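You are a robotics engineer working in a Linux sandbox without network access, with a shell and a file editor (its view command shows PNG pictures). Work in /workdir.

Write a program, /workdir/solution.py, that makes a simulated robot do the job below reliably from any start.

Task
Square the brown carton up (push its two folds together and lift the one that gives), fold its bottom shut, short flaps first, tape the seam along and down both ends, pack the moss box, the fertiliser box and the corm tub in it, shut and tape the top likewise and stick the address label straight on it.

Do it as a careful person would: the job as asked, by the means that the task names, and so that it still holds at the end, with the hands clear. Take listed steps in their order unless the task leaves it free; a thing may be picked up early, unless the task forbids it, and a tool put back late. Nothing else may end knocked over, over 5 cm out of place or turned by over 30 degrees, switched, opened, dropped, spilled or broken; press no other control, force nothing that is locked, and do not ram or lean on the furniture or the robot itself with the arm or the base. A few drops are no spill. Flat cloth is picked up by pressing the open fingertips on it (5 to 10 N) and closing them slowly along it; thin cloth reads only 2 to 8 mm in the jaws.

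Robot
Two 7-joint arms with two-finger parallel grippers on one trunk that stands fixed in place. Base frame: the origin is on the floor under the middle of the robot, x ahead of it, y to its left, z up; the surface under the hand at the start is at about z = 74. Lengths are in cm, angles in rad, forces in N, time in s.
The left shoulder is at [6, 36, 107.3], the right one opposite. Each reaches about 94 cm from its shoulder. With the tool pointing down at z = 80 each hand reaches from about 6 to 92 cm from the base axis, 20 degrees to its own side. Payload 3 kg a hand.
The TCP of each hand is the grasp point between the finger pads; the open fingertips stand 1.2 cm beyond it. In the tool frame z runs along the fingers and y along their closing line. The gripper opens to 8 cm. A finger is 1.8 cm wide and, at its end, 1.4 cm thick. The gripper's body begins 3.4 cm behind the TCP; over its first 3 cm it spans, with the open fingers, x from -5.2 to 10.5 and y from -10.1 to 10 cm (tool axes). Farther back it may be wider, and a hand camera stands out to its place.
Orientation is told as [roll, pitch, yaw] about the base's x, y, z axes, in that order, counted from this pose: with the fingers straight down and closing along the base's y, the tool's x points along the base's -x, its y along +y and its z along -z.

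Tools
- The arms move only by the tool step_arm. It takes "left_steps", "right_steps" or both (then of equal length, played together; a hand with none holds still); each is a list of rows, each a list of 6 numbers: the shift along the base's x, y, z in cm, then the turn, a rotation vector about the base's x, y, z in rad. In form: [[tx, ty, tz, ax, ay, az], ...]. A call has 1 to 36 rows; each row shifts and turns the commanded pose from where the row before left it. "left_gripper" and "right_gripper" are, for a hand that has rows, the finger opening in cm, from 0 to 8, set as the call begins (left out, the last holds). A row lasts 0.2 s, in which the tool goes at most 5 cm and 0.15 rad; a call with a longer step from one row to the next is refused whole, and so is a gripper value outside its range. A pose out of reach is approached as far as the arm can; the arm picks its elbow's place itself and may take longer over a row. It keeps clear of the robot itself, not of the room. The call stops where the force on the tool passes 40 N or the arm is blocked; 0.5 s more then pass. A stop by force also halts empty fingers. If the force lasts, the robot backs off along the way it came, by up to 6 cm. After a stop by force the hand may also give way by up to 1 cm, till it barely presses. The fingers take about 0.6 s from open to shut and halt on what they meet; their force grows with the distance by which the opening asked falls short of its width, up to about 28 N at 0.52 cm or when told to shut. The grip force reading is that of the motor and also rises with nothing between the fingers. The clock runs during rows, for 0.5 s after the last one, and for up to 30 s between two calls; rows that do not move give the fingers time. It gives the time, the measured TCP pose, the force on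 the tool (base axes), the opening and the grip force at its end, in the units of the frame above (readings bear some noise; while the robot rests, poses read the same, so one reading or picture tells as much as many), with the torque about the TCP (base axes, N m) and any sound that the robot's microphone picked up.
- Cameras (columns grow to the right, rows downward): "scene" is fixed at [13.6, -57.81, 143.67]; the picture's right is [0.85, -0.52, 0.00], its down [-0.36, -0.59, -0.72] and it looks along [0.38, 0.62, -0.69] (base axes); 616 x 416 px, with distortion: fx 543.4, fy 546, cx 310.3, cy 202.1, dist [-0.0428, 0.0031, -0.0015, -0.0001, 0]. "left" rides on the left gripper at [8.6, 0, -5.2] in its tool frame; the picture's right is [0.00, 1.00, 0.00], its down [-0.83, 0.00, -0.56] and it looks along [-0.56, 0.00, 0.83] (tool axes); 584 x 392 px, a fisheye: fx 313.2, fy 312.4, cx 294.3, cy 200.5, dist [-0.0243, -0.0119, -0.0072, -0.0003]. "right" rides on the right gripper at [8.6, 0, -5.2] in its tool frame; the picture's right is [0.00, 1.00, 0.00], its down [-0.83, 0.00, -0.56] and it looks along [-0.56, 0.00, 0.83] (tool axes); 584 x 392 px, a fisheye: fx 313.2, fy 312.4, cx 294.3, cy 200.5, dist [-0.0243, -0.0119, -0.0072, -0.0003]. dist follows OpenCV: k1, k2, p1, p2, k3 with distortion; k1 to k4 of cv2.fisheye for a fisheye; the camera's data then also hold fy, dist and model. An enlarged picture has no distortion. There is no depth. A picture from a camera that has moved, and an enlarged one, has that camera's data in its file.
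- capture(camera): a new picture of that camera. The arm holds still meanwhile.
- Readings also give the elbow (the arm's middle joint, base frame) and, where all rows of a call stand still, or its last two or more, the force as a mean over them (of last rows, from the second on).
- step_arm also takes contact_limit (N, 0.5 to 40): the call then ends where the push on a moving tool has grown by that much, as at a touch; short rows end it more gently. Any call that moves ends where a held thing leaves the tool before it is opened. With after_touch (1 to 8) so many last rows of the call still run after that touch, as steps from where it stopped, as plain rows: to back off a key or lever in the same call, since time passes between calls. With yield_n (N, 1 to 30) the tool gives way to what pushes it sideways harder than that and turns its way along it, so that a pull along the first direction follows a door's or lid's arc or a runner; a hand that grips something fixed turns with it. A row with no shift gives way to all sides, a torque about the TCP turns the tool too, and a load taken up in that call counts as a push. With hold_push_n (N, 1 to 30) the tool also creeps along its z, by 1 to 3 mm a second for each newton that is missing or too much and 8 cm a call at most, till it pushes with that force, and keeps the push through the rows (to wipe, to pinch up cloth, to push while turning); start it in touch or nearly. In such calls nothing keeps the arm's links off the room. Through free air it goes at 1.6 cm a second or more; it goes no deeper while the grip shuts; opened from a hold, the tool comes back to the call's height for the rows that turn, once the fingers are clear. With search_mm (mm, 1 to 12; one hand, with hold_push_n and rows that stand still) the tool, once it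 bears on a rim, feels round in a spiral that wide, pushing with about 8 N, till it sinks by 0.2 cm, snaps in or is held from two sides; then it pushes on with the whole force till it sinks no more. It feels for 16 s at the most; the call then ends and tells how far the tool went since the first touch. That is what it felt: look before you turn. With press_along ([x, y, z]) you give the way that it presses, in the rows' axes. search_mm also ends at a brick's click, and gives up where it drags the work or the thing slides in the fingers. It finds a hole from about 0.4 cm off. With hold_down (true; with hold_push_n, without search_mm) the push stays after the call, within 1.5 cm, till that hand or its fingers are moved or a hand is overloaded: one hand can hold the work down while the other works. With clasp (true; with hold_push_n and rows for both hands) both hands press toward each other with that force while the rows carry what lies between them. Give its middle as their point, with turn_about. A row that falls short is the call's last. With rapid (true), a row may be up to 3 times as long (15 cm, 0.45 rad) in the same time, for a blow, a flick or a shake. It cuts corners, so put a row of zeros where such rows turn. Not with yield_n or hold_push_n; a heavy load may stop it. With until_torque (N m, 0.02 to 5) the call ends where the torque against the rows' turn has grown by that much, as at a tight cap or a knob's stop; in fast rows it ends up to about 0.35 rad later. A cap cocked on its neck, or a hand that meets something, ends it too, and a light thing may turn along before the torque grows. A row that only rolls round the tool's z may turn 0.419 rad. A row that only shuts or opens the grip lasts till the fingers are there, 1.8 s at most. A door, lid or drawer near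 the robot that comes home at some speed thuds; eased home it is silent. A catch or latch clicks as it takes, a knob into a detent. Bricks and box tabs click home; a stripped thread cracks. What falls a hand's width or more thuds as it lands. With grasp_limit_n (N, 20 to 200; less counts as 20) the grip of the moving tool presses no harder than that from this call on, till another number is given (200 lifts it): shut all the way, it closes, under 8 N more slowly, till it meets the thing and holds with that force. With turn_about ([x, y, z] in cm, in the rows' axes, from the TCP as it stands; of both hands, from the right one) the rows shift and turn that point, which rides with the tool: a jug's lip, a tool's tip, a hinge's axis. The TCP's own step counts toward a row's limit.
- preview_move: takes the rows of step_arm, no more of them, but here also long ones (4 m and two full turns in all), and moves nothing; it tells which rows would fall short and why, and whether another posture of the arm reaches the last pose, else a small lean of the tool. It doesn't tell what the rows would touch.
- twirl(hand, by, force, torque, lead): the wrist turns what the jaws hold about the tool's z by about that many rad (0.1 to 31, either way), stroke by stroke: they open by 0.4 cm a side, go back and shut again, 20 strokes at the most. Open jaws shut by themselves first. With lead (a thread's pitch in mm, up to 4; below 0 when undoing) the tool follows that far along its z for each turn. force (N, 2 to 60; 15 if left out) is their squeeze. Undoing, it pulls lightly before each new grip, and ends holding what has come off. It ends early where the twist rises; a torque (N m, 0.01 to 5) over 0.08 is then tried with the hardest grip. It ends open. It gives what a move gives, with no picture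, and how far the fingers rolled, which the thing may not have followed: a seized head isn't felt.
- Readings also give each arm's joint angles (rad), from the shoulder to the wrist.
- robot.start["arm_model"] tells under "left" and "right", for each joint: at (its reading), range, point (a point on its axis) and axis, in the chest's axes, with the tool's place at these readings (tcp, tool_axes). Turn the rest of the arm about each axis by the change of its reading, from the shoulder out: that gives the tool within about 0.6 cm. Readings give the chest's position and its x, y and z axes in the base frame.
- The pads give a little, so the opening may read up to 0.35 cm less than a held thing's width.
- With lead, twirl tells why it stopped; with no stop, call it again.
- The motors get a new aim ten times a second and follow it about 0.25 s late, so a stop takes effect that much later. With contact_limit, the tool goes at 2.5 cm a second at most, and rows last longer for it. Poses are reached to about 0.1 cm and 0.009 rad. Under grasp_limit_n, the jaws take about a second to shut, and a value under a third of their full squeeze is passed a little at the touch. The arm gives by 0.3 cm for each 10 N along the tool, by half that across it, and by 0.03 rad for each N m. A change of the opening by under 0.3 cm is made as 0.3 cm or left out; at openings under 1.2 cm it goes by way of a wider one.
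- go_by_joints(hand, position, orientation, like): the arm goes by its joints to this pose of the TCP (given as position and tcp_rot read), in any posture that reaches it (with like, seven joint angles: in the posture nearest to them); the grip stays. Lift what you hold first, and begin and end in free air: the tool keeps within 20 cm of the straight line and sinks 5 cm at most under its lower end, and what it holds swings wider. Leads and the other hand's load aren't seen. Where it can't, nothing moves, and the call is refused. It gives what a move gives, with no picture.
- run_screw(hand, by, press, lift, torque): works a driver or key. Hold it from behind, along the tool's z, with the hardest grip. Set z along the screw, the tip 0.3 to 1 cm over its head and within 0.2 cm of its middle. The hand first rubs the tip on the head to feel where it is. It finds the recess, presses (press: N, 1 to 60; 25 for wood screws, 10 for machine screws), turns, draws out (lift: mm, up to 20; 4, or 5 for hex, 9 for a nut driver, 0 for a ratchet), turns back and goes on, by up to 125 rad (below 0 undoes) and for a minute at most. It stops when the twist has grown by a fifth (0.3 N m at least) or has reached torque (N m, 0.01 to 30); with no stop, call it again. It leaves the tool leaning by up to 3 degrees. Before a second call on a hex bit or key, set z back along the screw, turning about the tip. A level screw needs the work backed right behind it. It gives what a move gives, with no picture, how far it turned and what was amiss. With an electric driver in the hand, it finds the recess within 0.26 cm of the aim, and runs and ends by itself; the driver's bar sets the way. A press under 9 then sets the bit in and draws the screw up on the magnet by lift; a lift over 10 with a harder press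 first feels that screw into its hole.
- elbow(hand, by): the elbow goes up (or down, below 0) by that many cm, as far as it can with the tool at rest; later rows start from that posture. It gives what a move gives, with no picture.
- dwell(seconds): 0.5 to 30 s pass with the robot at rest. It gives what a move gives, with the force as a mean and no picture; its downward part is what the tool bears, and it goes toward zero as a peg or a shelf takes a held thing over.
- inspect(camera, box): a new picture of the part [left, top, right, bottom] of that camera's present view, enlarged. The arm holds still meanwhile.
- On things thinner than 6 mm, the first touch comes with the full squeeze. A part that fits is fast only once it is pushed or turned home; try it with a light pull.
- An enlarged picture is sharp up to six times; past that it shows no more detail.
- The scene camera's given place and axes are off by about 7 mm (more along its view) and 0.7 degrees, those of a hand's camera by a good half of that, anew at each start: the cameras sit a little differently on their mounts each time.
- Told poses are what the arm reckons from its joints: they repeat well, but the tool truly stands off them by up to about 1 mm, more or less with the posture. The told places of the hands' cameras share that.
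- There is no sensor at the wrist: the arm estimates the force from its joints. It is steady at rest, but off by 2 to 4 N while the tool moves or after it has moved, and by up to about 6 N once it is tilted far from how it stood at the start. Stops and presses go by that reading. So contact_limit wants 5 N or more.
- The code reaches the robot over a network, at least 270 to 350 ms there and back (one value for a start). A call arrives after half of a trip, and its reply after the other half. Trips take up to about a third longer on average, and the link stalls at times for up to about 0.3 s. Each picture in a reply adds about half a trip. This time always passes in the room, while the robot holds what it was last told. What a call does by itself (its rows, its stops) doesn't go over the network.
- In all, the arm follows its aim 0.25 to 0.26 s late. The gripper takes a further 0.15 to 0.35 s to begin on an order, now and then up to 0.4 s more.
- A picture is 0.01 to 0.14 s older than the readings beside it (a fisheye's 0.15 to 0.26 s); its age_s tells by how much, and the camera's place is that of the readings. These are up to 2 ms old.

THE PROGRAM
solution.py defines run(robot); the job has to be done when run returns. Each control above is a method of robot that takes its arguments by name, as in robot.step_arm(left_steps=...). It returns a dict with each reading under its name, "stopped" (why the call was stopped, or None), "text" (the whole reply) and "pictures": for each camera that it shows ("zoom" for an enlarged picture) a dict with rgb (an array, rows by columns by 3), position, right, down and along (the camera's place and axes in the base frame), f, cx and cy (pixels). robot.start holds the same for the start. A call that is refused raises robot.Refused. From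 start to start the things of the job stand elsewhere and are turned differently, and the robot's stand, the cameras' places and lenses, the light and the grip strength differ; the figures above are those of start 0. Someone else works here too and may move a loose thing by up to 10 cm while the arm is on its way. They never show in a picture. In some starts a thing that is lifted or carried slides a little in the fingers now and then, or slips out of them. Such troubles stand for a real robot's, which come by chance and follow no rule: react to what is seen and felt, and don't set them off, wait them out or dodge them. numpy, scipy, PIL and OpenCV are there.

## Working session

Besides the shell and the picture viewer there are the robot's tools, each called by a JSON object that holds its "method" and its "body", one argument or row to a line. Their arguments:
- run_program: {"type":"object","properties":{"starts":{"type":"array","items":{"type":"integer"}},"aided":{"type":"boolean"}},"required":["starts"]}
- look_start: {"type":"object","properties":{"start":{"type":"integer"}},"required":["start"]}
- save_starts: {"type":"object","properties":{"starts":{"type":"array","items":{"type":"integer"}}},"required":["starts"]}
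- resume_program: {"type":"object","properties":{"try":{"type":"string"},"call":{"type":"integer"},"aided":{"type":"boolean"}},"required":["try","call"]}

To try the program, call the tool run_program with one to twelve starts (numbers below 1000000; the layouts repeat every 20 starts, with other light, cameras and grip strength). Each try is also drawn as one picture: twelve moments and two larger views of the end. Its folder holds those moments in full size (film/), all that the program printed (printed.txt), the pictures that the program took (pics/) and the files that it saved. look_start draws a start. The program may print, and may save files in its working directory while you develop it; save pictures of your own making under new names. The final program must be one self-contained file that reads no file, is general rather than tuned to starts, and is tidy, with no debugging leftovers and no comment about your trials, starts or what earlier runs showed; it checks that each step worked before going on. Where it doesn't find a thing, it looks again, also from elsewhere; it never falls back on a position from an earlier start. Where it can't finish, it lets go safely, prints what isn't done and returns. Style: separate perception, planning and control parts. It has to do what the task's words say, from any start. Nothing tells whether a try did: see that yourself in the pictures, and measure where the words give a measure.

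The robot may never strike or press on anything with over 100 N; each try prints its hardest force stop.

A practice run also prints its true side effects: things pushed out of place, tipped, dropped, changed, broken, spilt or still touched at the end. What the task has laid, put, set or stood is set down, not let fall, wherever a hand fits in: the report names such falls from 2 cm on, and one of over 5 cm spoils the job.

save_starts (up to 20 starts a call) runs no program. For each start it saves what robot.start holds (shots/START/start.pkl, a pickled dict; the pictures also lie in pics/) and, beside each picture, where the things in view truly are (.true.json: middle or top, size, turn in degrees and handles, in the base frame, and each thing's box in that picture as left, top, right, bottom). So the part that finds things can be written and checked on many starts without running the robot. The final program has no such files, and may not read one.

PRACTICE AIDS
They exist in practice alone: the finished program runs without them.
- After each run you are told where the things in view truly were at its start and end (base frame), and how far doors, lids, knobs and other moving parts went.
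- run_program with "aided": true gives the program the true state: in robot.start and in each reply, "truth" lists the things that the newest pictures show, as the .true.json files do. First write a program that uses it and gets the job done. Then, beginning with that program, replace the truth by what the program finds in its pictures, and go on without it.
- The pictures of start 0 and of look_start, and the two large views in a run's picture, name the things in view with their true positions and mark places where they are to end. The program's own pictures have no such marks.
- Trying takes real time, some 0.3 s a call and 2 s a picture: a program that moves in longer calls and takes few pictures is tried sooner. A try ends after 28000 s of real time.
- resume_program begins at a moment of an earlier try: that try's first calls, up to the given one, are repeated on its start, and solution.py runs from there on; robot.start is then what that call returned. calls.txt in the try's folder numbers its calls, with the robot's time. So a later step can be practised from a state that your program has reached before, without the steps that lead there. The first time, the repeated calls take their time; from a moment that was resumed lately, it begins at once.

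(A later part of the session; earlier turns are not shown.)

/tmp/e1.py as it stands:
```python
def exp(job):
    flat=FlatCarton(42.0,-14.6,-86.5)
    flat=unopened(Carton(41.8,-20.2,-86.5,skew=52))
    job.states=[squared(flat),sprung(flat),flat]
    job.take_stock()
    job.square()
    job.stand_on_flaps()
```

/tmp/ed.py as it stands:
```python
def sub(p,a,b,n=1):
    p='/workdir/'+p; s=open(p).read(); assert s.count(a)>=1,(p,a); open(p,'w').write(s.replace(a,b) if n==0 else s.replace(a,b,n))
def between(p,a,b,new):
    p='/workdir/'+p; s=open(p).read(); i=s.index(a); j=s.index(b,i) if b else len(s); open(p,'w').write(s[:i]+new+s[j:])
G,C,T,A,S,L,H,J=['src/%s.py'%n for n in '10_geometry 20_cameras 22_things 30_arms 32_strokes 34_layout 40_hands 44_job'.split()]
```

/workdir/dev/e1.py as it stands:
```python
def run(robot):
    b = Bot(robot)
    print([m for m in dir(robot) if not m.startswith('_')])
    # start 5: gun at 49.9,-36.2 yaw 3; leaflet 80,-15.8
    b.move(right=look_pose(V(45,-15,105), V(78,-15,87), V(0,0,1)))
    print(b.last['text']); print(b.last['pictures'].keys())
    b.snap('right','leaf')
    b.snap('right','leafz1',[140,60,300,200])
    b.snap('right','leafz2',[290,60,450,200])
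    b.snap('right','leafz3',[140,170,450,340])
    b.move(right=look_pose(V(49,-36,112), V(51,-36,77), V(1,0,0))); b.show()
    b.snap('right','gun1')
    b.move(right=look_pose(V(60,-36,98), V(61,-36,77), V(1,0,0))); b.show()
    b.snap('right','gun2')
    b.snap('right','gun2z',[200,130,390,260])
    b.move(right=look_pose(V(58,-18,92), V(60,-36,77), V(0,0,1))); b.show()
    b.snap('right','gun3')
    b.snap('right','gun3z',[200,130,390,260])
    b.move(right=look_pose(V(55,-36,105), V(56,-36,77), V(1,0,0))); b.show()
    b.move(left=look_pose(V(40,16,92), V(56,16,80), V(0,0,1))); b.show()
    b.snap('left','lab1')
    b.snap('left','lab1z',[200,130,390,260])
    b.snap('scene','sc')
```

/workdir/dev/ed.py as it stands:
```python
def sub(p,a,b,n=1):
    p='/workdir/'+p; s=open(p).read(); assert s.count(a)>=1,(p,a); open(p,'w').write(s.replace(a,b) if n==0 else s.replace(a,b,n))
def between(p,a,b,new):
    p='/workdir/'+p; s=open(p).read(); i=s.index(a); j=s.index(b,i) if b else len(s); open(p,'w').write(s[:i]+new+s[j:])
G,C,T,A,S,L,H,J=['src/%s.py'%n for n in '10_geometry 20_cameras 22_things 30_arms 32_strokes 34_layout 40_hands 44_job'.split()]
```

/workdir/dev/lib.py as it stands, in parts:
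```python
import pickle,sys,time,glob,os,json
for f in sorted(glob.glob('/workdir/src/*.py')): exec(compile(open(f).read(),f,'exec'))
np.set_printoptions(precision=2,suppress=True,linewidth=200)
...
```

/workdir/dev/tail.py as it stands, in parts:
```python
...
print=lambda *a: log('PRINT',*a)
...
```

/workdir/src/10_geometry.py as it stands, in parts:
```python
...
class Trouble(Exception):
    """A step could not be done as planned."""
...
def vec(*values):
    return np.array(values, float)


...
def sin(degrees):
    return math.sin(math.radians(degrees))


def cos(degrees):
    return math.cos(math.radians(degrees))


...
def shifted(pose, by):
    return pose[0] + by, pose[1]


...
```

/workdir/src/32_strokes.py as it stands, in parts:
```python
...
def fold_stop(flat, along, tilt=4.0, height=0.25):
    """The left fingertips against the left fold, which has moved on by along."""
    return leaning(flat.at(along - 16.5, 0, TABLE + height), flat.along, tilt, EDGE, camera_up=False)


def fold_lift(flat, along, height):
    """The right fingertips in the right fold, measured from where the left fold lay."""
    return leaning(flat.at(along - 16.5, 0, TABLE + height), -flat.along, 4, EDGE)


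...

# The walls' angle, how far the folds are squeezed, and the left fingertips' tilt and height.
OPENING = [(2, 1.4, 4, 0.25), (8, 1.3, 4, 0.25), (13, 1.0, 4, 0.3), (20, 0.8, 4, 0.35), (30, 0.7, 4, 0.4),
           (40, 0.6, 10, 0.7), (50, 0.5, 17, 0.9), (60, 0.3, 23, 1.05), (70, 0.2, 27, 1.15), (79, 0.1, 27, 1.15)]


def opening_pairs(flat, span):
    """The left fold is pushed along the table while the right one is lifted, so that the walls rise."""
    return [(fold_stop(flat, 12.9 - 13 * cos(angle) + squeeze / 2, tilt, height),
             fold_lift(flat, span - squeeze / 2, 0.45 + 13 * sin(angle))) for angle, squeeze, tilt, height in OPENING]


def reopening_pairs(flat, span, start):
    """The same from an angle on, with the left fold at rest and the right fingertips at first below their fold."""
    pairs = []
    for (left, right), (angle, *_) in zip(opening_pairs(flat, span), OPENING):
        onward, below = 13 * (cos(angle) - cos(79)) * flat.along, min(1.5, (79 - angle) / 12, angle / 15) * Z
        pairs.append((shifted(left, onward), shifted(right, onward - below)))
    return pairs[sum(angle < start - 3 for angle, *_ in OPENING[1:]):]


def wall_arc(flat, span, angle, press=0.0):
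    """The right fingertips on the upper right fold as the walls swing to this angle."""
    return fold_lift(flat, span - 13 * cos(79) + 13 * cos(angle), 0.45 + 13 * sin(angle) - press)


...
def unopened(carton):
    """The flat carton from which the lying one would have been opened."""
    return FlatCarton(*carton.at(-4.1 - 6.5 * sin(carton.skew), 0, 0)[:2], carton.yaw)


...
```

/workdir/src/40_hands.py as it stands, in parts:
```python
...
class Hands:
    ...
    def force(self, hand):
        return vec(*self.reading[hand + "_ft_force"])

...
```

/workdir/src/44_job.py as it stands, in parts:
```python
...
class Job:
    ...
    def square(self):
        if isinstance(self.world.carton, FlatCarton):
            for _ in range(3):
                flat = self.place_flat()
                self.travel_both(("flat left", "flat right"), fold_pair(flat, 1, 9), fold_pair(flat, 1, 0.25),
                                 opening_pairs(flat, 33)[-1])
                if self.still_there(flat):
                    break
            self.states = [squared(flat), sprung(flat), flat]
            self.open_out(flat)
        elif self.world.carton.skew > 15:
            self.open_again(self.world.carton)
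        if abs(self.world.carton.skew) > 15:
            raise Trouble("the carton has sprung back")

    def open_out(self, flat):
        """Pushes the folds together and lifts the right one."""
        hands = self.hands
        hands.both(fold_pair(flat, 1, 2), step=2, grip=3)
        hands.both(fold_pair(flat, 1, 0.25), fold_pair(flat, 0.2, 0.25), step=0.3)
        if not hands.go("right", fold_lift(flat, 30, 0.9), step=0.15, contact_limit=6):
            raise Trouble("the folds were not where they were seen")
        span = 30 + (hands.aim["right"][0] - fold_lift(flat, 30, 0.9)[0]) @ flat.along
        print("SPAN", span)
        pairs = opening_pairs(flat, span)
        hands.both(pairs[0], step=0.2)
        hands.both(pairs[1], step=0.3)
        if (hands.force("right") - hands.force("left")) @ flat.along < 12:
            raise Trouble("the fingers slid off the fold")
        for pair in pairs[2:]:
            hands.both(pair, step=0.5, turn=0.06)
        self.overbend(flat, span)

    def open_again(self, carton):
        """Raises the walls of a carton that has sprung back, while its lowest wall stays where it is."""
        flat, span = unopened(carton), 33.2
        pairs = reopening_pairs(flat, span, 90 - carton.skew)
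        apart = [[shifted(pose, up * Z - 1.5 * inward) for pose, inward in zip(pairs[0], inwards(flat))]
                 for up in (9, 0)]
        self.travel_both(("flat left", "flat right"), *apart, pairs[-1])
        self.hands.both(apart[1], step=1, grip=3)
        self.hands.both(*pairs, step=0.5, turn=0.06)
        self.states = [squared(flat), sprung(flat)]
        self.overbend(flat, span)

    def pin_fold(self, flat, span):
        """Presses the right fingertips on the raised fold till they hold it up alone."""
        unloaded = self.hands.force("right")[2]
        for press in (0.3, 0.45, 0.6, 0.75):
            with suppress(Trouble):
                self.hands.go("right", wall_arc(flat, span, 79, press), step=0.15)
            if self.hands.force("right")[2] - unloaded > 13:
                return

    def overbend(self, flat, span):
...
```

{"method": "run_program", "body": {
  "starts": [202,208,5]
}}

```text
start 202: the program ran to its end; ended at 350 s after 152 calls; force stops 1, the hardest at 40 N; side effects: none; picture: runs/115_start202/film.png
truly, at the start (base frame, cm): brown carton middle [36.2, -9.4, 74.2], turned -55.0 degrees; moss box middle [33.6, 20.3, 76.0], turned 119.0 degrees; brown carton inside top [32.9, -11.6, 80.8], turned -55.0 degrees; fertiliser box middle [39.5, 9.3, 75.5], turned -134.0 degrees; corm tub middle [29.9, 9.4, 76.6], turned -114.0 degrees; address label middle [49.5, 16.5, 81.5], turned -100.0 degrees; brown carton back top flap middle [50.0, -15.5, 75.0], turned to 0.0 degrees (shut 90.0, open 0.0); brown carton back wall middle [43.6, -20.0, 75.0], turned to 178.0 degrees (shut 90.0, open 0.0); label feeder middle [53.5, 15.8, 77.7], turned -100.0 degrees; carton leaflet middle [76.4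, -2.9, 87.3], turned -95.0 degrees; green tape gun middle [44.8, -42.8, 76.9], turned -15.0 degrees; brown carton back bottom flap middle [37.1, -24.5, 75.0], turned to 0.0 degrees (shut 90.0, open 0.0); brown carton front top flap middle [42.6, -4.9, 74.2], turned to 0.0 degrees (shut 90.0, open 0.0); brown carton left top flap middle [40.3, -2.2, 74.8], turned to 0.0 degrees (shut 90.0, open 0.0); brown carton left wall middle [34.2, -6.5, 74.8], turned to 2.0 degrees (shut 90.0, open 0.0); brown carton front bottom flap middle [29.7, -13.9, 74.2], turned to 0.0 degrees (shut 90.0, open 0.0)
truly, at the end (base frame, cm): brown carton middle [42.3, -18.6, 74.2], turned -85.0 degrees; moss box middle [33.6, 20.3, 76.0], turned 119.0 degrees; brown carton inside top [38.3, -19.0, 80.8], turned -85.0 degrees; fertiliser box middle [38.8, 13.9, 75.5], turned -150.0 degrees; corm tub middle [29.9, 9.4, 76.6], turned -114.0 degrees; address label middle [49.5, 16.5, 81.5], turned -100.0 degrees; square post middle [58.3, -59.5, 83.2], turned -90.0 degrees; square post middle [51.7, -59.5, 83.2], turned -90.0 degrees; post holder middle [55.0, -59.5, 75.4], turned -90.0 degrees; seedling pot middle [43.0, -59.5, 78.0], turned -170.0 degrees; green tape gun middle [44.8, -42.8, 76.9], turned -15.0 degrees; lamp leaflet middle [73.9, -79.0, 87.3], turned -90.0 degrees; label feeder middle [53.5, 15.8, 77.7], turned -100.0 degrees; seedling pot middle [34.5, -59.5, 78.0], turned 170.0 degrees; brown carton left wall middle [41.4, -9.0, 80.9], turned to 84.9 degrees (shut 90.0, open 0.0); brown carton left bottom flap middle [34.0, -9.7, 80.9], turned to 0.0 degrees (shut 90.0, open 0.0)
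truly, parts that move: brown carton back top flap turns from 90 (shut) to 0 (open) degrees: 0 at the start, 0 to 0 on the way, 0 at the end; brown carton back wall turns from 90 (shut) to 0 (open) degrees: 178 at the start, 45 to 178 on the way, 95.1 at the end; brown carton back bottom flap turns from 90 (shut) to 0 (open) degrees: 0 at the start, 0 to 0 on the way, 0 at the end; brown carton front top flap turns from 90 (shut) to 0 (open) degrees: 0 at the start, 0 to 0.2 on the way, 0.2 at the end; brown carton left top flap turns from 90 (shut) to 0 (open) degrees: 0 at the start, 0 to 0 on the way, 0 at the end; brown carton left wall turns from 90 (shut) to 0 (open) degrees: 2 at the start, 2 to 135 on the way, 84.9 at the end; brown carton front bottom flap turns from 90 (shut) to 0 (open) degrees: 0 at the start, 0 to 0.1 on the way, 0.1 at the end; brown carton right top flap turns from 90 (shut) to 0 (open) degrees: -0 at the start, -0 to -0 on the way, -0 at the end

start 208: the program ran to its end; ended at 215 s after 97 calls; force stops 0; side effects: none; picture: runs/115_start208/film.png
truly, at the start (base frame, cm): brown carton middle [38.4, -1.8, 74.2], turned -97.0 degrees; moss box middle [41.9, 27.0, 76.0], turned 51.0 degrees; brown carton inside top [34.4, -1.3, 80.8], turned -97.0 degrees; fertiliser box middle [46.9, 14.4, 75.5], turned 150.0 degrees; corm tub middle [34.7, 15.5, 76.6], turned -114.0 degrees; address label middle [56.6, 24.0, 81.5], turned -94.0 degrees; brown carton back top flap middle [44.6, -15.7, 75.0], turned to 0.0 degrees (shut 90.0, open 0.0); label feeder middle [60.6, 23.7, 77.7], turned -94.0 degrees; brown carton front top flap middle [46.2, -2.8, 74.2], turned to 0.0 degrees (shut 90.0, open 0.0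); brown carton left top flap middle [46.2, 0.7, 74.8], turned to 0.0 degrees (shut 90.0, open 0.0); brown carton back wall middle [36.7, -14.7, 75.0], turned to 178.0 degrees (shut 90.0, open 0.0); carton leaflet middle [80.3, -2.9, 87.3], turned -93.0 degrees; brown carton left wall middle [38.8, 1.7, 74.8], turned to 2.0 degrees (shut 90.0, open 0.0); green tape gun middle [48.8, -37.5, 76.9], turned -14.0 degrees; brown carton back bottom flap middle [28.9, -13.7, 75.0], turned to 0.0 degrees (shut 90.0, open 0.0); brown carton left bottom flap middle [31.4, 2.6, 74.8], turned to 0.0 degrees (shut 90.0, open 0.0)
truly, at the end (base frame, cm): brown carton middle [46.0, -12.8, 74.2], turned -93.0 degrees; moss box middle [41.9, 27.0, 76.0], turned 51.0 degrees; fertiliser box middle [32.8, 23.7, 75.5], turned 90.0 degrees; corm tub middle [34.7, 15.5, 76.6], turned -114.0 degrees; address label middle [56.6, 24.0, 81.5], turned -94.0 degrees; square post middle [56.7, -54.5, 83.2], turned -90.0 degrees; square post middle [63.3, -54.5, 83.2], turned -90.0 degrees; seedling pot middle [48.0, -54.5, 78.0], turned -170.0 degrees; post holder middle [60.0, -54.5, 75.4], turned -90.0 degrees; seedling pot middle [39.5, -54.5, 78.0], turned 170.0 degrees; green tape gun middle [48.8, -37.5, 76.9], turned -14.0 degrees; lamp bar middle [60.5, -74.0, 74.7], turned -90.0 degrees; lamp leaflet middle [78.9, -74.0, 87.3], turned -90.0 degrees; lamp base middle [49.5, -74.0, 75.9], turned -90.0 degrees; brown carton left bottom flap middle [39.0, -2.8, 80.9], turned to 0.0 degrees (shut 90.0, open 0.0); brown carton left wall middle [46.5, -3.1, 80.9], turned to 85.1 degrees (shut 90.0, open 0.0)
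truly, parts that move: brown carton back top flap turns from 90 (shut) to 0 (open) degrees: 0 at the start, 0 to 0 on the way, 0 at the end; brown carton front top flap turns from 90 (shut) to 0 (open) degrees: 0 at the start, 0 to 0.2 on the way, 0.2 at the end; brown carton left top flap turns from 90 (shut) to 0 (open) degrees: 0 at the start, 0 to 0 on the way, 0 at the end; brown carton back wall turns from 90 (shut) to 0 (open) degrees: 178 at the start, 45 to 178 on the way, 94.9 at the end; brown carton left wall turns from 90 (shut) to 0 (open) degrees: 2 at the start, 2 to 135 on the way, 85.1 at the end; brown carton back bottom flap turns from 90 (shut) to 0 (open) degrees: 0 at the start, 0 to 0 on the way, 0 at the end; brown carton left bottom flap turns from 90 (shut) to 0 (open) degrees: 0 at the start, 0 to 0 on the way, 0 at the end; brown carton front bottom flap turns from 90 (shut) to 0 (open) degrees: 0 at the start, 0 to 0.1 on the way, 0.1 at the end

start 5: the program ran to its end; ended at 205 s after 97 calls; force stops 0; side effects: none; picture: runs/115_start5/film.png
truly, at the start (base frame, cm): brown carton middle [43.9, -5.7, 74.2], turned -106.0 degrees; moss box middle [47.5, 16.4, 76.0], turned -98.0 degrees; brown carton inside top [40.1, -4.6, 80.8], turned -106.0 degrees; fertiliser box middle [36.7, 20.2, 75.5], turned -136.0 degrees; corm tub middle [35.1, 11.2, 76.6], turned -95.0 degrees; address label middle [57.0, 16.6, 81.5], turned -90.0 degrees; label feeder middle [61.0, 16.6, 77.7], turned -90.0 degrees; brown carton back top flap middle [47.8, -20.4, 75.0], turned to 0.0 degrees (shut 90.0, open 0.0); brown carton front top flap middle [51.5, -8.0, 74.2], turned to 0.0 degrees (shut 90.0, open 0.0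); brown carton left top flap middle [52.1, -4.5, 74.8], turned to 0.0 degrees (shut 90.0, open 0.0); brown carton back wall middle [40.2, -18.2, 75.0], turned to 178.0 degrees (shut 90.0, open 0.0); brown carton left wall middle [44.9, -2.4, 74.8], turned to 2.0 degrees (shut 90.0, open 0.0); carton leaflet middle [80.1, -15.8, 87.3], turned -94.0 degrees; green tape gun middle [49.9, -36.2, 76.9], turned 3.0 degrees; brown carton back bottom flap middle [32.7, -16.0, 75.0], turned to 0.0 degrees (shut 90.0, open 0.0); brown carton left bottom flap middle [37.7, -0.3, 74.8], turned to 0.0 degrees (shut 90.0, open 0.0)
truly, at the end (base frame, cm): brown carton middle [39.1, -13.3, 74.2], turned -87.0 degrees; moss box middle [47.5, 16.4, 76.0], turned -98.0 degrees; brown carton inside top [35.1, -13.5, 80.8], turned -87.0 degrees; fertiliser box middle [36.7, 20.2, 75.5], turned -136.0 degrees; corm tub middle [67.9, 6.8, 76.6], turned -126.0 degrees; address label middle [57.0, 16.6, 81.5], turned -90.0 degrees; square post middle [56.7, -59.5, 83.2], turned -90.0 degrees; square post middle [63.3, -59.5, 83.2], turned -90.0 degrees; seedling pot middle [48.0, -59.5, 78.0], turned -170.0 degrees; post holder middle [60.0, -59.5, 75.4], turned -90.0 degrees; seedling pot middle [39.5, -59.5, 78.0], turned 170.0 degrees; green tape gun middle [49.9, -36.2, 76.9], turned 3.0 degrees; brown carton left wall middle [38.5, -3.6, 80.9], turned to 85.0 degrees (shut 90.0, open 0.0); brown carton left top flap middle [46.0, -3.2, 80.9], turned to 0.0 degrees (shut 90.0, open 0.0); lamp bar middle [60.5, -79.0, 74.7], turned -90.0 degrees; brown carton left bottom flap middle [31.1, -4.1, 80.9], turned to 0.0 degrees (shut 90.0, open 0.0)
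truly, parts that move: brown carton back top flap turns from 90 (shut) to 0 (open) degrees: 0 at the start, 0 to 0 on the way, 0 at the end; brown carton front top flap turns from 90 (shut) to 0 (open) degrees: 0 at the start, 0 to 0.1 on the way, 0.1 at the end; brown carton left top flap turns from 90 (shut) to 0 (open) degrees: 0 at the start, 0 to 0 on the way, 0 at the end; brown carton back wall turns from 90 (shut) to 0 (open) degrees: 178 at the start, 45.1 to 178 on the way, 95 at the end; brown carton left wall turns from 90 (shut) to 0 (open) degrees: 2 at the start, 2 to 134.9 on the way, 85 at the end; brown carton back bottom flap turns from 90 (shut) to 0 (open) degrees: 0 at the start, 0 to 0 on the way, 0 at the end; brown carton left bottom flap turns from 90 (shut) to 0 (open) degrees: 0 at the start, 0 to 0 on the way, 0 at the end; brown carton front bottom flap turns from 90 (shut) to 0 (open) degrees: 0 at the start, 0 to 0.1 on the way, 0.1 at the end
```

```bash
cd /workdir && for d in 115_start202 115_start208 115_start5; do echo == $d; grep -E "SPAN|pin_fold|overbend|PRINT|STOP" runs/$d/log.txt | cut -c1-130 | head -34; done
```

```text
== 115_start202
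  #29 step take:146 L(39.7 9.4 79.2) F(-1 2 -1) o1.99 STOP stopped in row 1 (left hand): the held thing left the tool; the comman
PRINT Trouble while trying to make room: a move was stopped: stopped in row 1 (left hand): the held thing left the tool; the comma
  #49 step set_down:160 L(39.1 13.8 77.1) F(0 1 0) o3.91 STOP stopped in row 5 (left hand): the force on the tool changed by as mu
  #82 step open_out:230 R(43.3 -31.2 76.1) F(-1 -1 0) o3.00 STOP stopped in row 6 (right hand): the force on the tool changed by a
PRINT SPAN 32.68224508821894
  #87 step open_out:240 L(40.5 2.6 75.4) F(-1 3 -2) o3.12 R(43.3 -31.3 80.4) F(-1 -3 -0) o3.00 STOP stopped in row 3 (left hand): 
PRINT Trouble while trying to square the carton: a move was stopped: stopped in row 3 (left hand): the force on the tool passed it
  #120 step open_out:230 R(43.6 -31.9 76.2) F(-0 0 0) o3.00 STOP stopped in row 7 (right hand): the force on the tool changed by a
PRINT SPAN 32.71144842373019
  #131 step pin_fold:260 R(43.6 -31.9 88.4) F(-3 -5 10) o3.04
  #132 step pin_fold:260 R(43.6 -32.0 88.3) F(-2 -5 12) o3.02
  #133 step pin_fold:260 R(43.7 -32.0 88.3) F(-5 -6 19) o3.02
  #134 step overbend:269 L(40.2 6.4 100.8) F(-3 1 -3) o3.12
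  #135 step overbend:271 R(42.7 -21.4 85.9) F(-0 -1 1) o3.00
  #136 step overbend:273 R(42.6 -20.2 85.0) F(-0 1 2) o3.00 STOP stopped in row 13 (right hand): the force on the tool changed by 
  #137 step overbend:274 R(43.3 -29.5 88.6) F(-1 0 -1) o3.00
  #138 step overbend:275 R(43.6 -32.5 102.6) F(-0 2 0) o3.00
== 115_start208
  #65 step open_out:230 R(45.5 -26.1 76.0) F(1 -0 1) o3.00 STOP stopped in row 6 (right hand): the force on the tool changed by as
PRINT SPAN 32.67843431704966
  #76 step pin_fold:260 R(45.6 -26.2 88.3) F(-1 -3 10) o3.02
  #77 step pin_fold:260 R(45.6 -26.1 88.3) F(-3 -3 14) o3.05
  #78 step overbend:269 L(47.4 12.4 100.8) F(-1 1 1) o3.00
  #79 step overbend:271 R(46.1 -15.6 86.0) F(2 -0 2) o3.00
  #80 step overbend:273 R(46.3 -14.3 84.9) F(3 2 3) o3.00 STOP stopped in row 15 (right hand): the force on the tool changed by as
  #81 step overbend:274 R(45.5 -23.7 88.6) F(2 -1 0) o3.00
  #82 step overbend:275 R(45.4 -26.7 102.6) F(2 0 0) o3.00
== 115_start5
  #64 step open_out:230 R(40.0 -26.4 76.1) F(-2 1 2) o3.01 STOP stopped in row 6 (right hand): the force on the tool changed by as
PRINT SPAN 32.68545891636153
  #75 step pin_fold:260 R(40.0 -26.5 88.3) F(-2 -6 12) o2.98
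  #76 step pin_fold:260 R(40.1 -26.5 88.3) F(-2 -6 15) o2.98
  #77 step pin_fold:260 R(40.1 -26.5 88.3) F(-3 -6 18) o2.98
  #78 step overbend:269 L(37.7 12.2 100.8) F(1 -1 2) o3.01
  #79 step overbend:271 R(39.4 -15.9 85.9) F(0 0 1) o2.98
  #80 step overbend:273 R(39.3 -14.7 85.0) F(0 2 2) o3.01 STOP stopped in row 13 (right hand): the force on the tool changed by as
  #81 step overbend:274 R(39.8 -24.1 88.6) F(-1 1 0) o3.01
  #82 step overbend:275 R(39.9 -27.0 102.6) F(-0 1 1) o3.01
```

```bash
cd /workdir && grep -A16 -m1 "SPAN" runs/115_start202/log.txt | cut -c1-170; grep -l "a move was stopped" runs/1[0-9][0-9]_*/printed.txt runs/09[6-9]_*/printed.txt 2>/dev/null | xargs grep -h "square the carton" | cut -c1-120 | sort | uniq -c
```

```text
PRINT SPAN 32.68224508821894
  #83 step open_out:235 L(40.5 3.5 75.3) F(-3 19 4) o3.12 R(43.3 -31.3 76.1) F(1 -17 0) o3.00
  #84 step open_out:236 L(40.6 3.4 75.3) F(-3 19 4) o3.12 R(43.3 -31.2 77.5) F(-0 -16 0) o3.00
  #85 step open_out:240 L(40.5 3.2 75.3) F(-2 15 0) o3.12 R(43.3 -31.2 78.6) F(0 -12 -0) o3.00
  #86 step open_out:240 L(40.5 2.8 75.3) F(-1 14 0) o3.12 R(43.3 -31.2 80.1) F(0 -11 -0) o3.00
  #87 step open_out:240 L(40.5 2.6 75.4) F(-1 3 -2) o3.12 R(43.3 -31.3 80.4) F(-1 -3 -0) o3.00 STOP stopped in row 3 (left hand): the force on the tool passed its limit a
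PRINT Trouble while trying to square the carton: a move was stopped: stopped in row 3 (left hand): the force on the tool passed its limit at 40 N (the readings are from a
  #88 step get_clear:718 R(43.4 -31.4 83.9) F(-1 0 -2) o3.00
  #89 step get_clear:718 R(43.3 -31.5 92.9) F(-0 0 -2) o3.00
  #90 step get_clear:718 R(43.3 -31.5 102.9) F(-0 0 -1) o3.00
  #91 step get_clear:718 L(40.6 2.8 78.8) F(0 2 -2) o3.12
  #92 step get_clear:718 L(40.6 3.0 87.8) F(-1 1 -2) o3.12
  #93 step get_clear:718 L(40.5 3.0 97.8) F(-2 0 -1) o3.12
  #94 go_b park:36 R(56.4 -57.4 107.7) F(-1 0 -0) o3.00 q(1.4 0.0 -1.8 2.1 0.0 1.1 -0.4)
  #95 go_b views_round:52 L(42.4 -6.6 107.6) F(-0 1 -2) o3.12 q(0.6 0.1 0.3 2.0 -0.0 1.1 -0.7)
  #96 capt views_round:52 
  #97 go_b views_round:52 L(32.1 -12.3 107.5) F(0 0 1) o3.12 q(0.7 0.0 0.4 2.0 0.0 1.1 0.5)
      1 Not done: make room; square the carton; stand it bottom up; fold the bottom's short flaps; fold the bottom's long flaps;
      1 Not done: square the carton; stand it bottom up; fold the bottom's short flaps; fold the bottom's long flaps; tape the b
      1 Trouble while trying to square the carton: a move was stopped: stopped in row 4 (right hand): the force on the tool pass
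      5 Trouble while trying to square the carton: the carton has sprung back.
```

```bash
cd /workdir && cat > /tmp/p.py <<'EOF'
exec(open('/workdir/dev/ed.py').read())
sub(J,'''        print("SPAN", span)
''','')
sub(J,'''        flat, span = unopened(carton), 33.2
''','''        flat, span = unopened(carton), 32.7
''')
sub(J,'''            if self.hands.force("right")[2] - unloaded > 13:
                return
''','''            push = self.hands.force("right")[2] - unloaded
            if push > 13:
                return
        if push < 5:
            raise Trouble("the fingers have no hold on the fold")
''')
EOF
python3 /tmp/p.py && sed -n 90,140p dev/tail.py | grep -n "exp" ; STRICT=1 PEEK="open_again pin_fold" EXP=/tmp/e1.py ./build 6 113_start202 2
```

```text
42:    return [('exp',lambda:exp(job))] if 'exp' in globals() else out
smoke ok
call 34
```

{"method": "resume_program", "body": {
  "try": "113_start202",
  "call": 98,
  "aided": true
}}

```text
start 202: the program ran to its end; ended at 793 s after 325 calls; force stops 1, the hardest at 40 N; side effects: none; picture: runs/116_start202/film.png
truly, at the start (base frame, cm): brown carton middle [36.2, -9.4, 74.2], turned -55.0 degrees; moss box middle [33.6, 20.3, 76.0], turned 119.0 degrees; brown carton inside top [32.9, -11.6, 80.8], turned -55.0 degrees; fertiliser box middle [39.5, 9.3, 75.5], turned -134.0 degrees; corm tub middle [29.9, 9.4, 76.6], turned -114.0 degrees; address label middle [49.5, 16.5, 81.5], turned -100.0 degrees; brown carton back top flap middle [50.0, -15.5, 75.0], turned to 0.0 degrees (shut 90.0, open 0.0); brown carton back wall middle [43.6, -20.0, 75.0], turned to 178.0 degrees (shut 90.0, open 0.0); label feeder middle [53.5, 15.8, 77.7], turned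 -100.0 degrees; carton leaflet middle [76.4, -2.9, 87.3], turned -95.0 degrees; green tape gun middle [44.8, -42.8, 76.9], turned -15.0 degrees; brown carton back bottom flap middle [37.1, -24.5, 75.0], turned to 0.0 degrees (shut 90.0, open 0.0); brown carton front top flap middle [42.6, -4.9, 74.2], turned to 0.0 degrees (shut 90.0, open 0.0); brown carton left top flap middle [40.3, -2.2, 74.8], turned to 0.0 degrees (shut 90.0, open 0.0); brown carton left wall middle [34.2, -6.5, 74.8], turned to 2.0 degrees (shut 90.0, open 0.0); brown carton front bottom flap middle [29.7, -13.9, 74.2], turned to 0.0 degrees (shut 90.0, open 0.0)
truly, at the end (base frame, cm): brown carton middle [41.7, -19.5, 74.2], turned -85.0 degrees; moss box middle [33.6, 20.3, 76.0], turned 119.0 degrees; brown carton inside top [37.7, -19.8, 80.8], turned -85.0 degrees; fertiliser box middle [38.8, 13.7, 75.5], turned -150.0 degrees; corm tub middle [29.9, 9.4, 76.6], turned -114.0 degrees; address label middle [49.5, 16.5, 81.5], turned -100.0 degrees; square post middle [58.3, -59.5, 83.2], turned -90.0 degrees; square post middle [51.7, -59.5, 83.2], turned -90.0 degrees; post holder middle [55.0, -59.5, 75.4], turned -90.0 degrees; seedling pot middle [43.0, -59.5, 78.0], turned -170.0 degrees; green tape gun middle [44.6, -41.0, 76.9], turned -22.0 degrees; lamp leaflet middle [73.9, -79.0, 87.3], turned -90.0 degrees; label feeder middle [53.5, 15.8, 77.7], turned -100.0 degrees; seedling pot middle [34.5, -59.5, 78.0], turned 170.0 degrees; brown carton right top flap middle [50.4, -34.1, 78.2], turned to -0.2 degrees (shut 90.0, open 0.0); brown carton back top flap middle [50.4, -29.1, 82.5], turned to 0.0 degrees (shut 90.0, open 0.0)
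truly, parts that move: brown carton back top flap turns from 90 (shut) to 0 (open) degrees: 0 at the start, 0 to 0 on the way, 0 at the end; brown carton back wall turns from 90 (shut) to 0 (open) degrees: 178 at the start, 99.8 to 178 on the way, 142.4 at the end; brown carton back bottom flap turns from 90 (shut) to 0 (open) degrees: 0 at the start, 0 to 0 on the way, 0 at the end; brown carton front top flap turns from 90 (shut) to 0 (open) degrees: 0 at the start, 0 to 0.1 on the way, 0.1 at the end; brown carton left top flap turns from 90 (shut) to 0 (open) degrees: 0 at the start, 0 to 0 on the way, 0 at the end; brown carton left wall turns from 90 (shut) to 0 (open) degrees: 2 at the start, 2 to 80.2 on the way, 37.6 at the end; brown carton front bottom flap turns from 90 (shut) to 0 (open) degrees: 0 at the start, 0 to 0.4 on the way, 0.2 at the end; brown carton right top flap turns from 90 (shut) to 0 (open) degrees: -0 at the start, -0.2 to -0 on the way, -0.2 at the end
```

```bash
cd /workdir && grep -E "open_again|pin_fold|overbend|PRINT|FIT|STOP" runs/116_start202/log.txt | cut -c1-190 | head -24
```

```text
  FIT Carton  (42.3 -20.0 -85.9 48.8 1.9 5.6 4.9 3.4) v4 ERR -0.18 0.04 -0.4 | z78.3 w38 T0,0,?,0 B0,0,0,0
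  #50 step open_again:249 L(41.0 -2.8 75.6) F(-1 2 -0) o3.12 R(43.6 -38.0 80.7) F(-1 1 2) o2.98 |(42.2 -20.1) y-85 z78.3 w38 T0,?,0,0 B0,0,0,0 STOP stopped in row 9 (right hand): the force o
PRINT Trouble while trying to exp: a move was stopped: stopped in row 9 (right hand): the force on the tool passed its limit at 40 N (the readings are from after the stop); the commanded pos
  FIT Carton  (42.3 -20.0 -85.9 49.0 3.0 5.2 6.0 3.8) v4 ERR -0.12 0.07 -0.4 | z78.3 w38 T0,0,0,0 B0,0,0,0
  FIT Carton  (42.3 -20.0 -85.6 48.9 4.5 1.9 5.6 5.2) v4 ERR -0.15 0.03 -0.1 | z78.3 w38 T0,0,0,0 B0,0,0,0
  #89 step open_again:249 L(40.9 -2.9 75.6) F(-1 1 -1) o3.12 R(43.7 -38.0 80.7) F(-1 2 4) o2.98 |(42.2 -20.1) y-85 z78.3 w38 T0,?,0,0 B0,0,0,0
  #93 step open_again:250 L(41.0 -3.7 75.9) F(-1 6 1) o3.12 R(42.9 -28.2 88.4) F(0 -5 0) o3.00 |(41.8 -16.2) y-85 z82.0 w75 T0,?,0,0 B0,?,0,0
  #97 step pin_fold:259 R(42.9 -28.2 88.0) F(0 -5 1) o3.00 |(41.8 -16.2) y-85 z81.8 w77 T0,?,0,0 B0,?,0,0
  #101 step pin_fold:259 R(42.9 -28.2 87.9) F(-0 -5 1) o3.00 |(41.8 -16.2) y-85 z81.8 w78 T0,?,0,0 B0,?,0,0
  #105 step pin_fold:259 R(42.8 -28.2 87.7) F(0 -5 1) o3.00 |(41.8 -16.2) y-85 z81.7 w78 T0,?,0,0 B0,?,0,0
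  #109 step pin_fold:259 R(42.8 -28.2 87.6) F(1 -4 1) o3.00 |(41.8 -16.3) y-85 z81.6 w79 T0,?,0,0 B0,?,0,0
PRINT Trouble while trying to exp: the fingers have no hold on the fold.
  FIT Carton  (42.2 -21.2 -86.2 52.6 3.0 7.5 7.5 5.2) v4 ERR -0.06 0.04 -0.8 | z78.1 w34 T0,0,?,0 B0,0,0,0
  FIT Carton  (42.2 -21.2 -85.9 52.5 1.9 4.9 5.6 5.2) v4 ERR -0.08 0.04 -0.4 | z78.1 w34 T0,0,?,0 B0,0,0,0
  #149 step open_again:249 L(41.0 -3.8 75.6) F(-1 2 0) o3.12 R(43.5 -38.9 80.7) F(-1 2 4) o2.98 |(42.2 -21.2) y-85 z78.1 w34 T0,?,0,0 B0,0,0,0
  #153 step open_again:250 L(41.1 -4.5 75.9) F(-1 7 1) o3.12 R(42.8 -29.1 88.4) F(-0 -5 0) o3.00 |(41.9 -17.1) y-85 z81.8 w76 T0,?,0,0 B0,?,0,0
  #157 step pin_fold:259 R(42.8 -29.2 88.1) F(-0 -4 1) o3.00 |(41.9 -17.1) y-85 z81.7 w77 T0,?,0,0 B0,?,0,0
  #161 step pin_fold:259 R(42.8 -29.2 87.9) F(-0 -4 0) o3.00 |(41.9 -17.2) y-85 z81.6 w78 T0,?,0,0 B0,?,0,0
  #165 step pin_fold:259 R(42.8 -29.2 87.8) F(1 -4 1) o3.00 |(41.8 -17.2) y-86 z81.6 w78 T0,?,0,0 B0,?,0,0
  #169 step pin_fold:259 R(42.8 -29.2 87.7) F(0 -4 1) o3.00 |(41.8 -17.2) y-86 z81.5 w79 T0,?,0,0 B0,?,0,0
PRINT Trouble while trying to exp: the fingers have no hold on the fold.
  FIT Carton  (42.2 -22.0 -86.2 52.6 2.2 3.0 5.2 5.2) v4 ERR 0.01 0.05 -0.8 | z78.1 w34 T0,0,?,0 B0,0,0,0
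  FIT Carton  (42.3 -22.2 -85.9 53.5 0.8 3.0 3.8 1.5) v4 ERR 0.16 0.10 -0.4 | z78.1 w34 T0,0,?,0 B0,0,0,0
  #207 step open_again:249 L(41.0 -4.7 75.5) F(-1 1 -1) o3.12 R(43.6 -39.9 80.7) F(-3 0 5) o2.98 |(42.2 -22.0) y-85 z78.1 w34 T0,?,0,0 B0,0,0,0
```

```bash
cd /workdir && cat > /tmp/p.py <<'EOF'
exec(open('/workdir/dev/ed.py').read())
s=open(S).read() if S.startswith('/') else open('/workdir/src/'+S).read()
a=s.index('# The walls\' angle, how far'); b=s.index('def wall_arc')
sub(S,s[a:b],'''# The walls' angle, how far the folds are squeezed, and the left fingertips' tilt and height.
OPENING = vec((2, 1.4, 4, 0.25), (8, 1.3, 4, 0.25), (13, 1.0, 4, 0.3), (20, 0.8, 4, 0.35), (30, 0.7, 4, 0.4),
              (40, 0.6, 10, 0.7), (50, 0.5, 17, 0.9), (60, 0.3, 23, 1.05), (70, 0.2, 27, 1.15), (79, 0.1, 27, 1.15))


def opening_pair(flat, span, angle):
    """The left fold is pushed along the table while the right one is lifted, so that the walls rise to the angle."""
    squeeze, tilt, height = [np.interp(angle, OPENING[:, 0], column) for column in OPENING.T[1:]]
    return (fold_stop(flat, 12.9 - 13 * cos(angle) + squeeze / 2, tilt, height),
            fold_lift(flat, span - squeeze / 2, 0.45 + 13 * sin(angle)))


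def reopening_pair(flat, span, angle):
    """The same, but with the left fold at rest where it ends up."""
    return [shifted(pose, 13 * (cos(angle) - cos(79)) * flat.along) for pose in opening_pair(flat, span, angle)]


''')
sub(J,'opening_pairs(flat, 33)[-1])','opening_pair(flat, 33, 79))')
sub(J,'        pairs = opening_pairs(flat, span)\n','        pairs = [opening_pair(flat, span, angle) for angle in OPENING[:, 0]]\n')
sub(J,'        pairs = reopening_pairs(flat, span, 90 - carton.skew)\n','        pairs = [reopening_pair(flat, span, angle) for angle in np.linspace(87 - carton.skew, 79, 6)]\n')
EOF
python3 /tmp/p.py && grep -n "^def vec" -A3 src/10_geometry.py; STRICT=1 PEEK="open_again pin_fold" EXP=/tmp/e1.py ./build 6 113_start202 2
```

```text
smoke ok
call 34Traceback (most recent call last):
  File "/tmp/p.py", line 2, in <module>
    s=open(S).read() if S.startswith('/') else open('/workdir/src/'+S).read()
                                               ~~~~^^^^^^^^^^^^^^^^^^^
FileNotFoundError: [Errno 2] No such file or directory: '/workdir/src/src/32_strokes.py'
```

{"method": "resume_program", "body": {
  "try": "113_start202",
  "call": 98,
  "aided": true
}}

```text
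start 202: the program ran to its end; ended at 772 s after 306 calls; force stops 2, the hardest at 40 N; side effects: none; picture: runs/117_start202/film.png
truly, at the start (base frame, cm): brown carton middle [36.2, -9.4, 74.2], turned -55.0 degrees; moss box middle [33.6, 20.3, 76.0], turned 119.0 degrees; brown carton inside top [32.9, -11.6, 80.8], turned -55.0 degrees; fertiliser box middle [39.5, 9.3, 75.5], turned -134.0 degrees; corm tub middle [29.9, 9.4, 76.6], turned -114.0 degrees; address label middle [49.5, 16.5, 81.5], turned -100.0 degrees; brown carton back top flap middle [50.0, -15.5, 75.0], turned to 0.0 degrees (shut 90.0, open 0.0); brown carton back wall middle [43.6, -20.0, 75.0], turned to 178.0 degrees (shut 90.0, open 0.0); label feeder middle [53.5, 15.8, 77.7], turned -100.0 degrees; carton leaflet middle [76.4, -2.9, 87.3], turned -95.0 degrees; green tape gun middle [44.8, -42.8, 76.9], turned -15.0 degrees; brown carton back bottom flap middle [37.1, -24.5, 75.0], turned to 0.0 degrees (shut 90.0, open 0.0); brown carton front top flap middle [42.6, -4.9, 74.2], turned to 0.0 degrees (shut 90.0, open 0.0); brown carton left top flap middle [40.3, -2.2, 74.8], turned to 0.0 degrees (shut 90.0, open 0.0); brown carton left wall middle [34.2, -6.5, 74.8], turned to 2.0 degrees (shut 90.0, open 0.0); brown carton front bottom flap middle [29.7, -13.9, 74.2], turned to 0.0 degrees (shut 90.0, open 0.0)
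truly, at the end (base frame, cm): brown carton middle [41.7, -18.6, 74.2], turned -87.0 degrees; moss box middle [33.6, 20.3, 76.0], turned 119.0 degrees; brown carton inside top [37.8, -18.8, 80.8], turned -87.0 degrees; fertiliser box middle [38.8, 13.7, 75.5], turned -150.0 degrees; corm tub middle [29.9, 9.4, 76.6], turned -114.0 degrees; address label middle [49.5, 16.5, 81.5], turned -100.0 degrees; square post middle [58.3, -59.5, 83.2], turned -90.0 degrees; square post middle [51.7, -59.5, 83.2], turned -90.0 degrees; post holder middle [55.0, -59.5, 75.4], turned -90.0 degrees; seedling pot middle [43.0, -59.5, 78.0], turned -170.0 degrees; green tape gun middle [44.6, -42.0, 76.9], turned -18.0 degrees; lamp leaflet middle [73.9, -79.0, 87.3], turned -90.0 degrees; label feeder middle [53.5, 15.8, 77.7], turned -100.0 degrees; seedling pot middle [34.5, -59.5, 78.0], turned 170.0 degrees; brown carton right top flap middle [50.0, -33.7, 77.9], turned to -0.1 degrees (shut 90.0, open 0.0); brown carton back top flap middle [50.1, -28.9, 81.9], turned to 0.0 degrees (shut 90.0, open 0.0)
truly, parts that move: brown carton back top flap turns from 90 (shut) to 0 (open) degrees: 0 at the start, 0 to 0 on the way, 0 at the end; brown carton back wall turns from 90 (shut) to 0 (open) degrees: 178 at the start, 100.4 to 178 on the way, 145.8 at the end; brown carton back bottom flap turns from 90 (shut) to 0 (open) degrees: 0 at the start, 0 to 0 on the way, 0 at the end; brown carton front top flap turns from 90 (shut) to 0 (open) degrees: 0 at the start, 0 to 0.1 on the way, -0 at the end; brown carton left top flap turns from 90 (shut) to 0 (open) degrees: 0 at the start, 0 to 0 on the way, 0 at the end; brown carton left wall turns from 90 (shut) to 0 (open)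 degrees: 2 at the start, 2 to 79.6 on the way, 34.2 at the end; brown carton front bottom flap turns from 90 (shut) to 0 (open) degrees: 0 at the start, 0 to 0.2 on the way, 0 at the end; brown carton right top flap turns from 90 (shut) to 0 (open) degrees: -0 at the start, -0.1 to -0 on the way, -0.1 at the end
```

```bash
cd /workdir && sed -i "s|^s=open(S).*|s=open(S).read()|" /tmp/p.py && python3 /tmp/p.py && grep -n "^def vec" -A2 src/10_geometry.py && STRICT=1 PEEK="open_again pin_fold" EXP=/tmp/e1.py ./build 6 113_start202 2 && grep -c reopening_pair\( solution.py
```

```text
38:def vec(*values):
39-    return np.array(values, float)
40-
call 34
2Traceback (most recent call last):
  File "<string>", line 10, in <module>
    try: runpy.run_path('/workdir/solution.py')['run'](R()); print('SMOKE: no call', open('log.txt').read()[-600:])
         ~~~~~~~~~~~~~~^^^^^^^^^^^^^^^^^^^^^^^^
  File "<frozen runpy>", line 294, in run_path
  File "<frozen runpy>", line 98, in _run_module_code
  File "<frozen runpy>", line 88, in _run_code
  File "/workdir/solution.py", line 1503, in <module>
    SQUARING = Stage(FlatCarton, squaring_strokes, slab_balls(FlatCarton.LENGTH, FlatCarton.WIDTH, TABLE + 0.6),
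                     slab_balls(FlatCarton.LENGTH, 9, TABLE))
  File "/workdir/solution.py", line 1478, in __init__
    own = [stroke for group in strokes(thing(0, 0, 0)) for stroke in group]
                               ~~~~~~~^^^^^^^^^^^^^^^^
  File "/workdir/solution.py", line 1375, in squaring_strokes
    pairs, lying = opening_pairs(flat, 33.0), squared(flat)
                   ^^^^^^^^^^^^^
NameError: name 'opening_pairs' is not defined. Did you mean: 'opening_pair'?
```

```bash
cd /workdir && grep -n "def squaring_strokes" -A12 src/34_layout.py; cat > /tmp/p.py <<'EOF'
exec(open('/workdir/dev/ed.py').read())
sub(S,'''def reopening_pair(flat''','''def opening_pairs(flat, span):
    return [opening_pair(flat, span, angle) for angle in OPENING[:, 0]]


def reopening_pair(flat''')
sub(J,'        pairs = [opening_pair(flat, span, angle) for angle in OPENING[:, 0]]\n','        pairs = opening_pairs(flat, span)\n')
EOF
python3 /tmp/p.py && STRICT=1 PEEK="open_again pin_fold" EXP=/tmp/e1.py ./build 6 113_start202 2
```

```text
23:def squaring_strokes(flat):
24-    """Groups of strokes; those of one group go on at the same time."""
25-    pairs, lying = opening_pairs(flat, 33.0), squared(flat)
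26-    return [paired("flat left", "flat right", [fold_pair(flat, 1, 0.25)] + pairs[4::2]),
27-            [Stroke("right", "flat right", [wall_arc(flat, 33.0, 135)])],
28-            [Stroke("left", "stand up", [backed(stand_pose(lying, lying, 0), back) for back in (5, 0)])]]
29-
30-
31-def closing_strokes(carton):
32-    tape = [tape_poses(carton, part)
33-            for part in (TAPE_START + TAPE_ALONG[:1], TAPE_ALONG[1:] + TAPE_OVER[2::2] + TAPE_DOWN[-1:])]
34-    return [[Stroke("left", "hold shut", [seam_holder(carton, 0)]), Stroke("right", "tape", tape[0], GUN_BALLS)],
35-            [Stroke("left", "hold shut", holder_change(carton)), Stroke("right", "tape", tape[0][-1:], GUN_BALLS)],
smoke ok
call 34
```

{"method": "resume_program", "body": {
  "try": "113_start202",
  "call": 98,
  "aided": true
}}

```text
start 202: the program ran to its end; ended at 359 s after 75 calls; force stops 0; side effects: none; picture: runs/118_start202/film.png
truly, at the start (base frame, cm): brown carton middle [36.2, -9.4, 74.2], turned -55.0 degrees; moss box middle [33.6, 20.3, 76.0], turned 119.0 degrees; brown carton inside top [32.9, -11.6, 80.8], turned -55.0 degrees; fertiliser box middle [39.5, 9.3, 75.5], turned -134.0 degrees; corm tub middle [29.9, 9.4, 76.6], turned -114.0 degrees; address label middle [49.5, 16.5, 81.5], turned -100.0 degrees; brown carton back top flap middle [50.0, -15.5, 75.0], turned to 0.0 degrees (shut 90.0, open 0.0); brown carton back wall middle [43.6, -20.0, 75.0], turned to 178.0 degrees (shut 90.0, open 0.0); label feeder middle [53.5, 15.8, 77.7], turned -100.0 degrees; carton leaflet middle [76.4, -2.9, 87.3], turned -95.0 degrees; green tape gun middle [44.8, -42.8, 76.9], turned -15.0 degrees; brown carton back bottom flap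 middle [37.1, -24.5, 75.0], turned to 0.0 degrees (shut 90.0, open 0.0); brown carton front top flap middle [42.6, -4.9, 74.2], turned to 0.0 degrees (shut 90.0, open 0.0); brown carton left top flap middle [40.3, -2.2, 74.8], turned to 0.0 degrees (shut 90.0, open 0.0); brown carton left wall middle [34.2, -6.5, 74.8], turned to 2.0 degrees (shut 90.0, open 0.0); brown carton front bottom flap middle [29.7, -13.9, 74.2], turned to 0.0 degrees (shut 90.0, open 0.0)
truly, at the end (base frame, cm): brown carton middle [42.2, -13.5, 85.1], turned -91.0 degrees; moss box middle [33.6, 20.3, 76.0], turned 119.0 degrees; brown carton inside top [48.9, -13.6, 89.1], turned -91.0 degrees; fertiliser box middle [38.8, 13.7, 75.5], turned -150.0 degrees; corm tub middle [29.9, 9.4, 76.6], turned -114.0 degrees; address label middle [49.5, 16.5, 81.5], turned -100.0 degrees; square post middle [58.3, -59.5, 83.2], turned -90.0 degrees; square post middle [51.7, -59.5, 83.2], turned -90.0 degrees; brown carton left bottom flap middle [49.1, -4.0, 92.6], turned to -0.7 degrees (shut 90.0, open 0.0); post holder middle [55.0, -59.5, 75.4], turned -90.0 degrees; seedling pot middle [43.0, -59.5, 78.0], turned -170.0 degrees; green tape gun middle [44.8, -42.8, 76.9], turned -15.0 degrees; brown carton left wall middle [49.1, -4.0, 85.1], turned to 84.7 degrees (shut 90.0, open 0.0); brown carton right bottom flap middle [48.6, -24.4, 92.6], turned to 0.0 degrees (shut 90.0, open 0.0); lamp leaflet middle [73.9, -79.0, 87.3], turned -90.0 degrees; brown carton front bottom flap middle [42.2, -13.5, 93.0], turned to 0.3 degrees (shut 90.0, open 0.0)
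truly, parts that move: brown carton back top flap turns from 90 (shut) to 0 (open) degrees: 0 at the start, 0 to 0 on the way, 0 at the end; brown carton back wall turns from 90 (shut) to 0 (open) degrees: 178 at the start, 45.2 to 178 on the way, 95.3 at the end; brown carton back bottom flap turns from 90 (shut) to 0 (open) degrees: 0 at the start, 0 to 0 on the way, 0 at the end; brown carton front top flap turns from 90 (shut) to 0 (open) degrees: 0 at the start, 0 to 0.2 on the way, 0.2 at the end; brown carton left top flap turns from 90 (shut) to 0 (open) degrees: 0 at the start, 0 to 0 on the way, 0 at the end; brown carton left wall turns from 90 (shut) to 0 (open) degrees: 2 at the start, 2 to 134.8 on the way, 84.7 at the end; brown carton front bottom flap turns from 90 (shut) to 0 (open) degrees: 0 at the start, 0 to 0.3 on the way, 0.3 at the end; brown carton right top flap turns from 90 (shut) to 0 (open) degrees: -0 at the start, -0 to -0 on the way, -0 at the end
```

```bash
cd /workdir && grep -E "open_again|pin_fold|overbend|PRINT|FIT|STOP" runs/118_start202/log.txt | cut -c1-175 | head -24
```

```text
  FIT Carton  (42.3 -19.9 -85.9 49.0 2.6 3.0 5.2 1.9) v4 ERR -0.24 0.08 -0.4 | z78.3 w38 T0,0,?,0 B0,0,0,0
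  #50 step open_again:249 L(41.1 -2.5 75.6) F(-2 2 0) o3.12 R(43.5 -37.0 83.6) F(-0 1 0) o3.00 |(42.2 -20.1) y-85 z78.3 w38 T0,?,0,0 B0,0,0,0
  #54 step open_again:250 L(41.1 -3.5 75.8) F(-1 4 -1) o3.12 R(42.9 -28.1 88.4) F(0 -3 0) o3.00 |(42.0 -16.4) y-86 z81.2 w85 T0,?,0,0 B0,?,0,0
  #58 step pin_fold:259 R(42.9 -28.1 88.4) F(-1 -4 8) o3.02 |(42.0 -16.3) y-85 z81.2 w84 T0,?,0,0 B0,?,0,0
  #62 step pin_fold:259 R(43.0 -28.2 88.3) F(-2 -4 15) o3.06 |(42.0 -16.3) y-85 z81.2 w84 T0,?,0,0 B0,?,0,0
  #66 step overbend:271 L(40.1 10.5 100.8) F(-1 0 -1) o3.12
  #67 step overbend:273 R(42.2 -17.7 85.9) F(0 -0 0) o3.00
  #68 step overbend:275 R(42.0 -16.6 85.0) F(-0 1 1) o3.00 STOP stopped in row 11 (right hand): the force on the tool changed by as mu
  #69 step overbend:276 R(42.7 -25.5 88.7) F(0 1 -2) o3.00
  #70 step overbend:277 R(43.0 -28.5 102.8) F(-0 0 -1) o3.00
  FIT Carton  (42.0 -15.3 -86.2 5.1 2.6 1.1 0.0 -1.5) v4 ERR -0.08 0.18 -0.2 | z80.8 w84 T0,0,0,0 B0,0,0,0
  FIT Carton  (49.1 -14.1 -91.5 4.0 0.0 1.1 0.4 1.9) v4 ERR -0.12 0.24 -0.3 | z85.1 w85 T?,0,0,0 B-1,0,0,0
PRINT The job is done.
```

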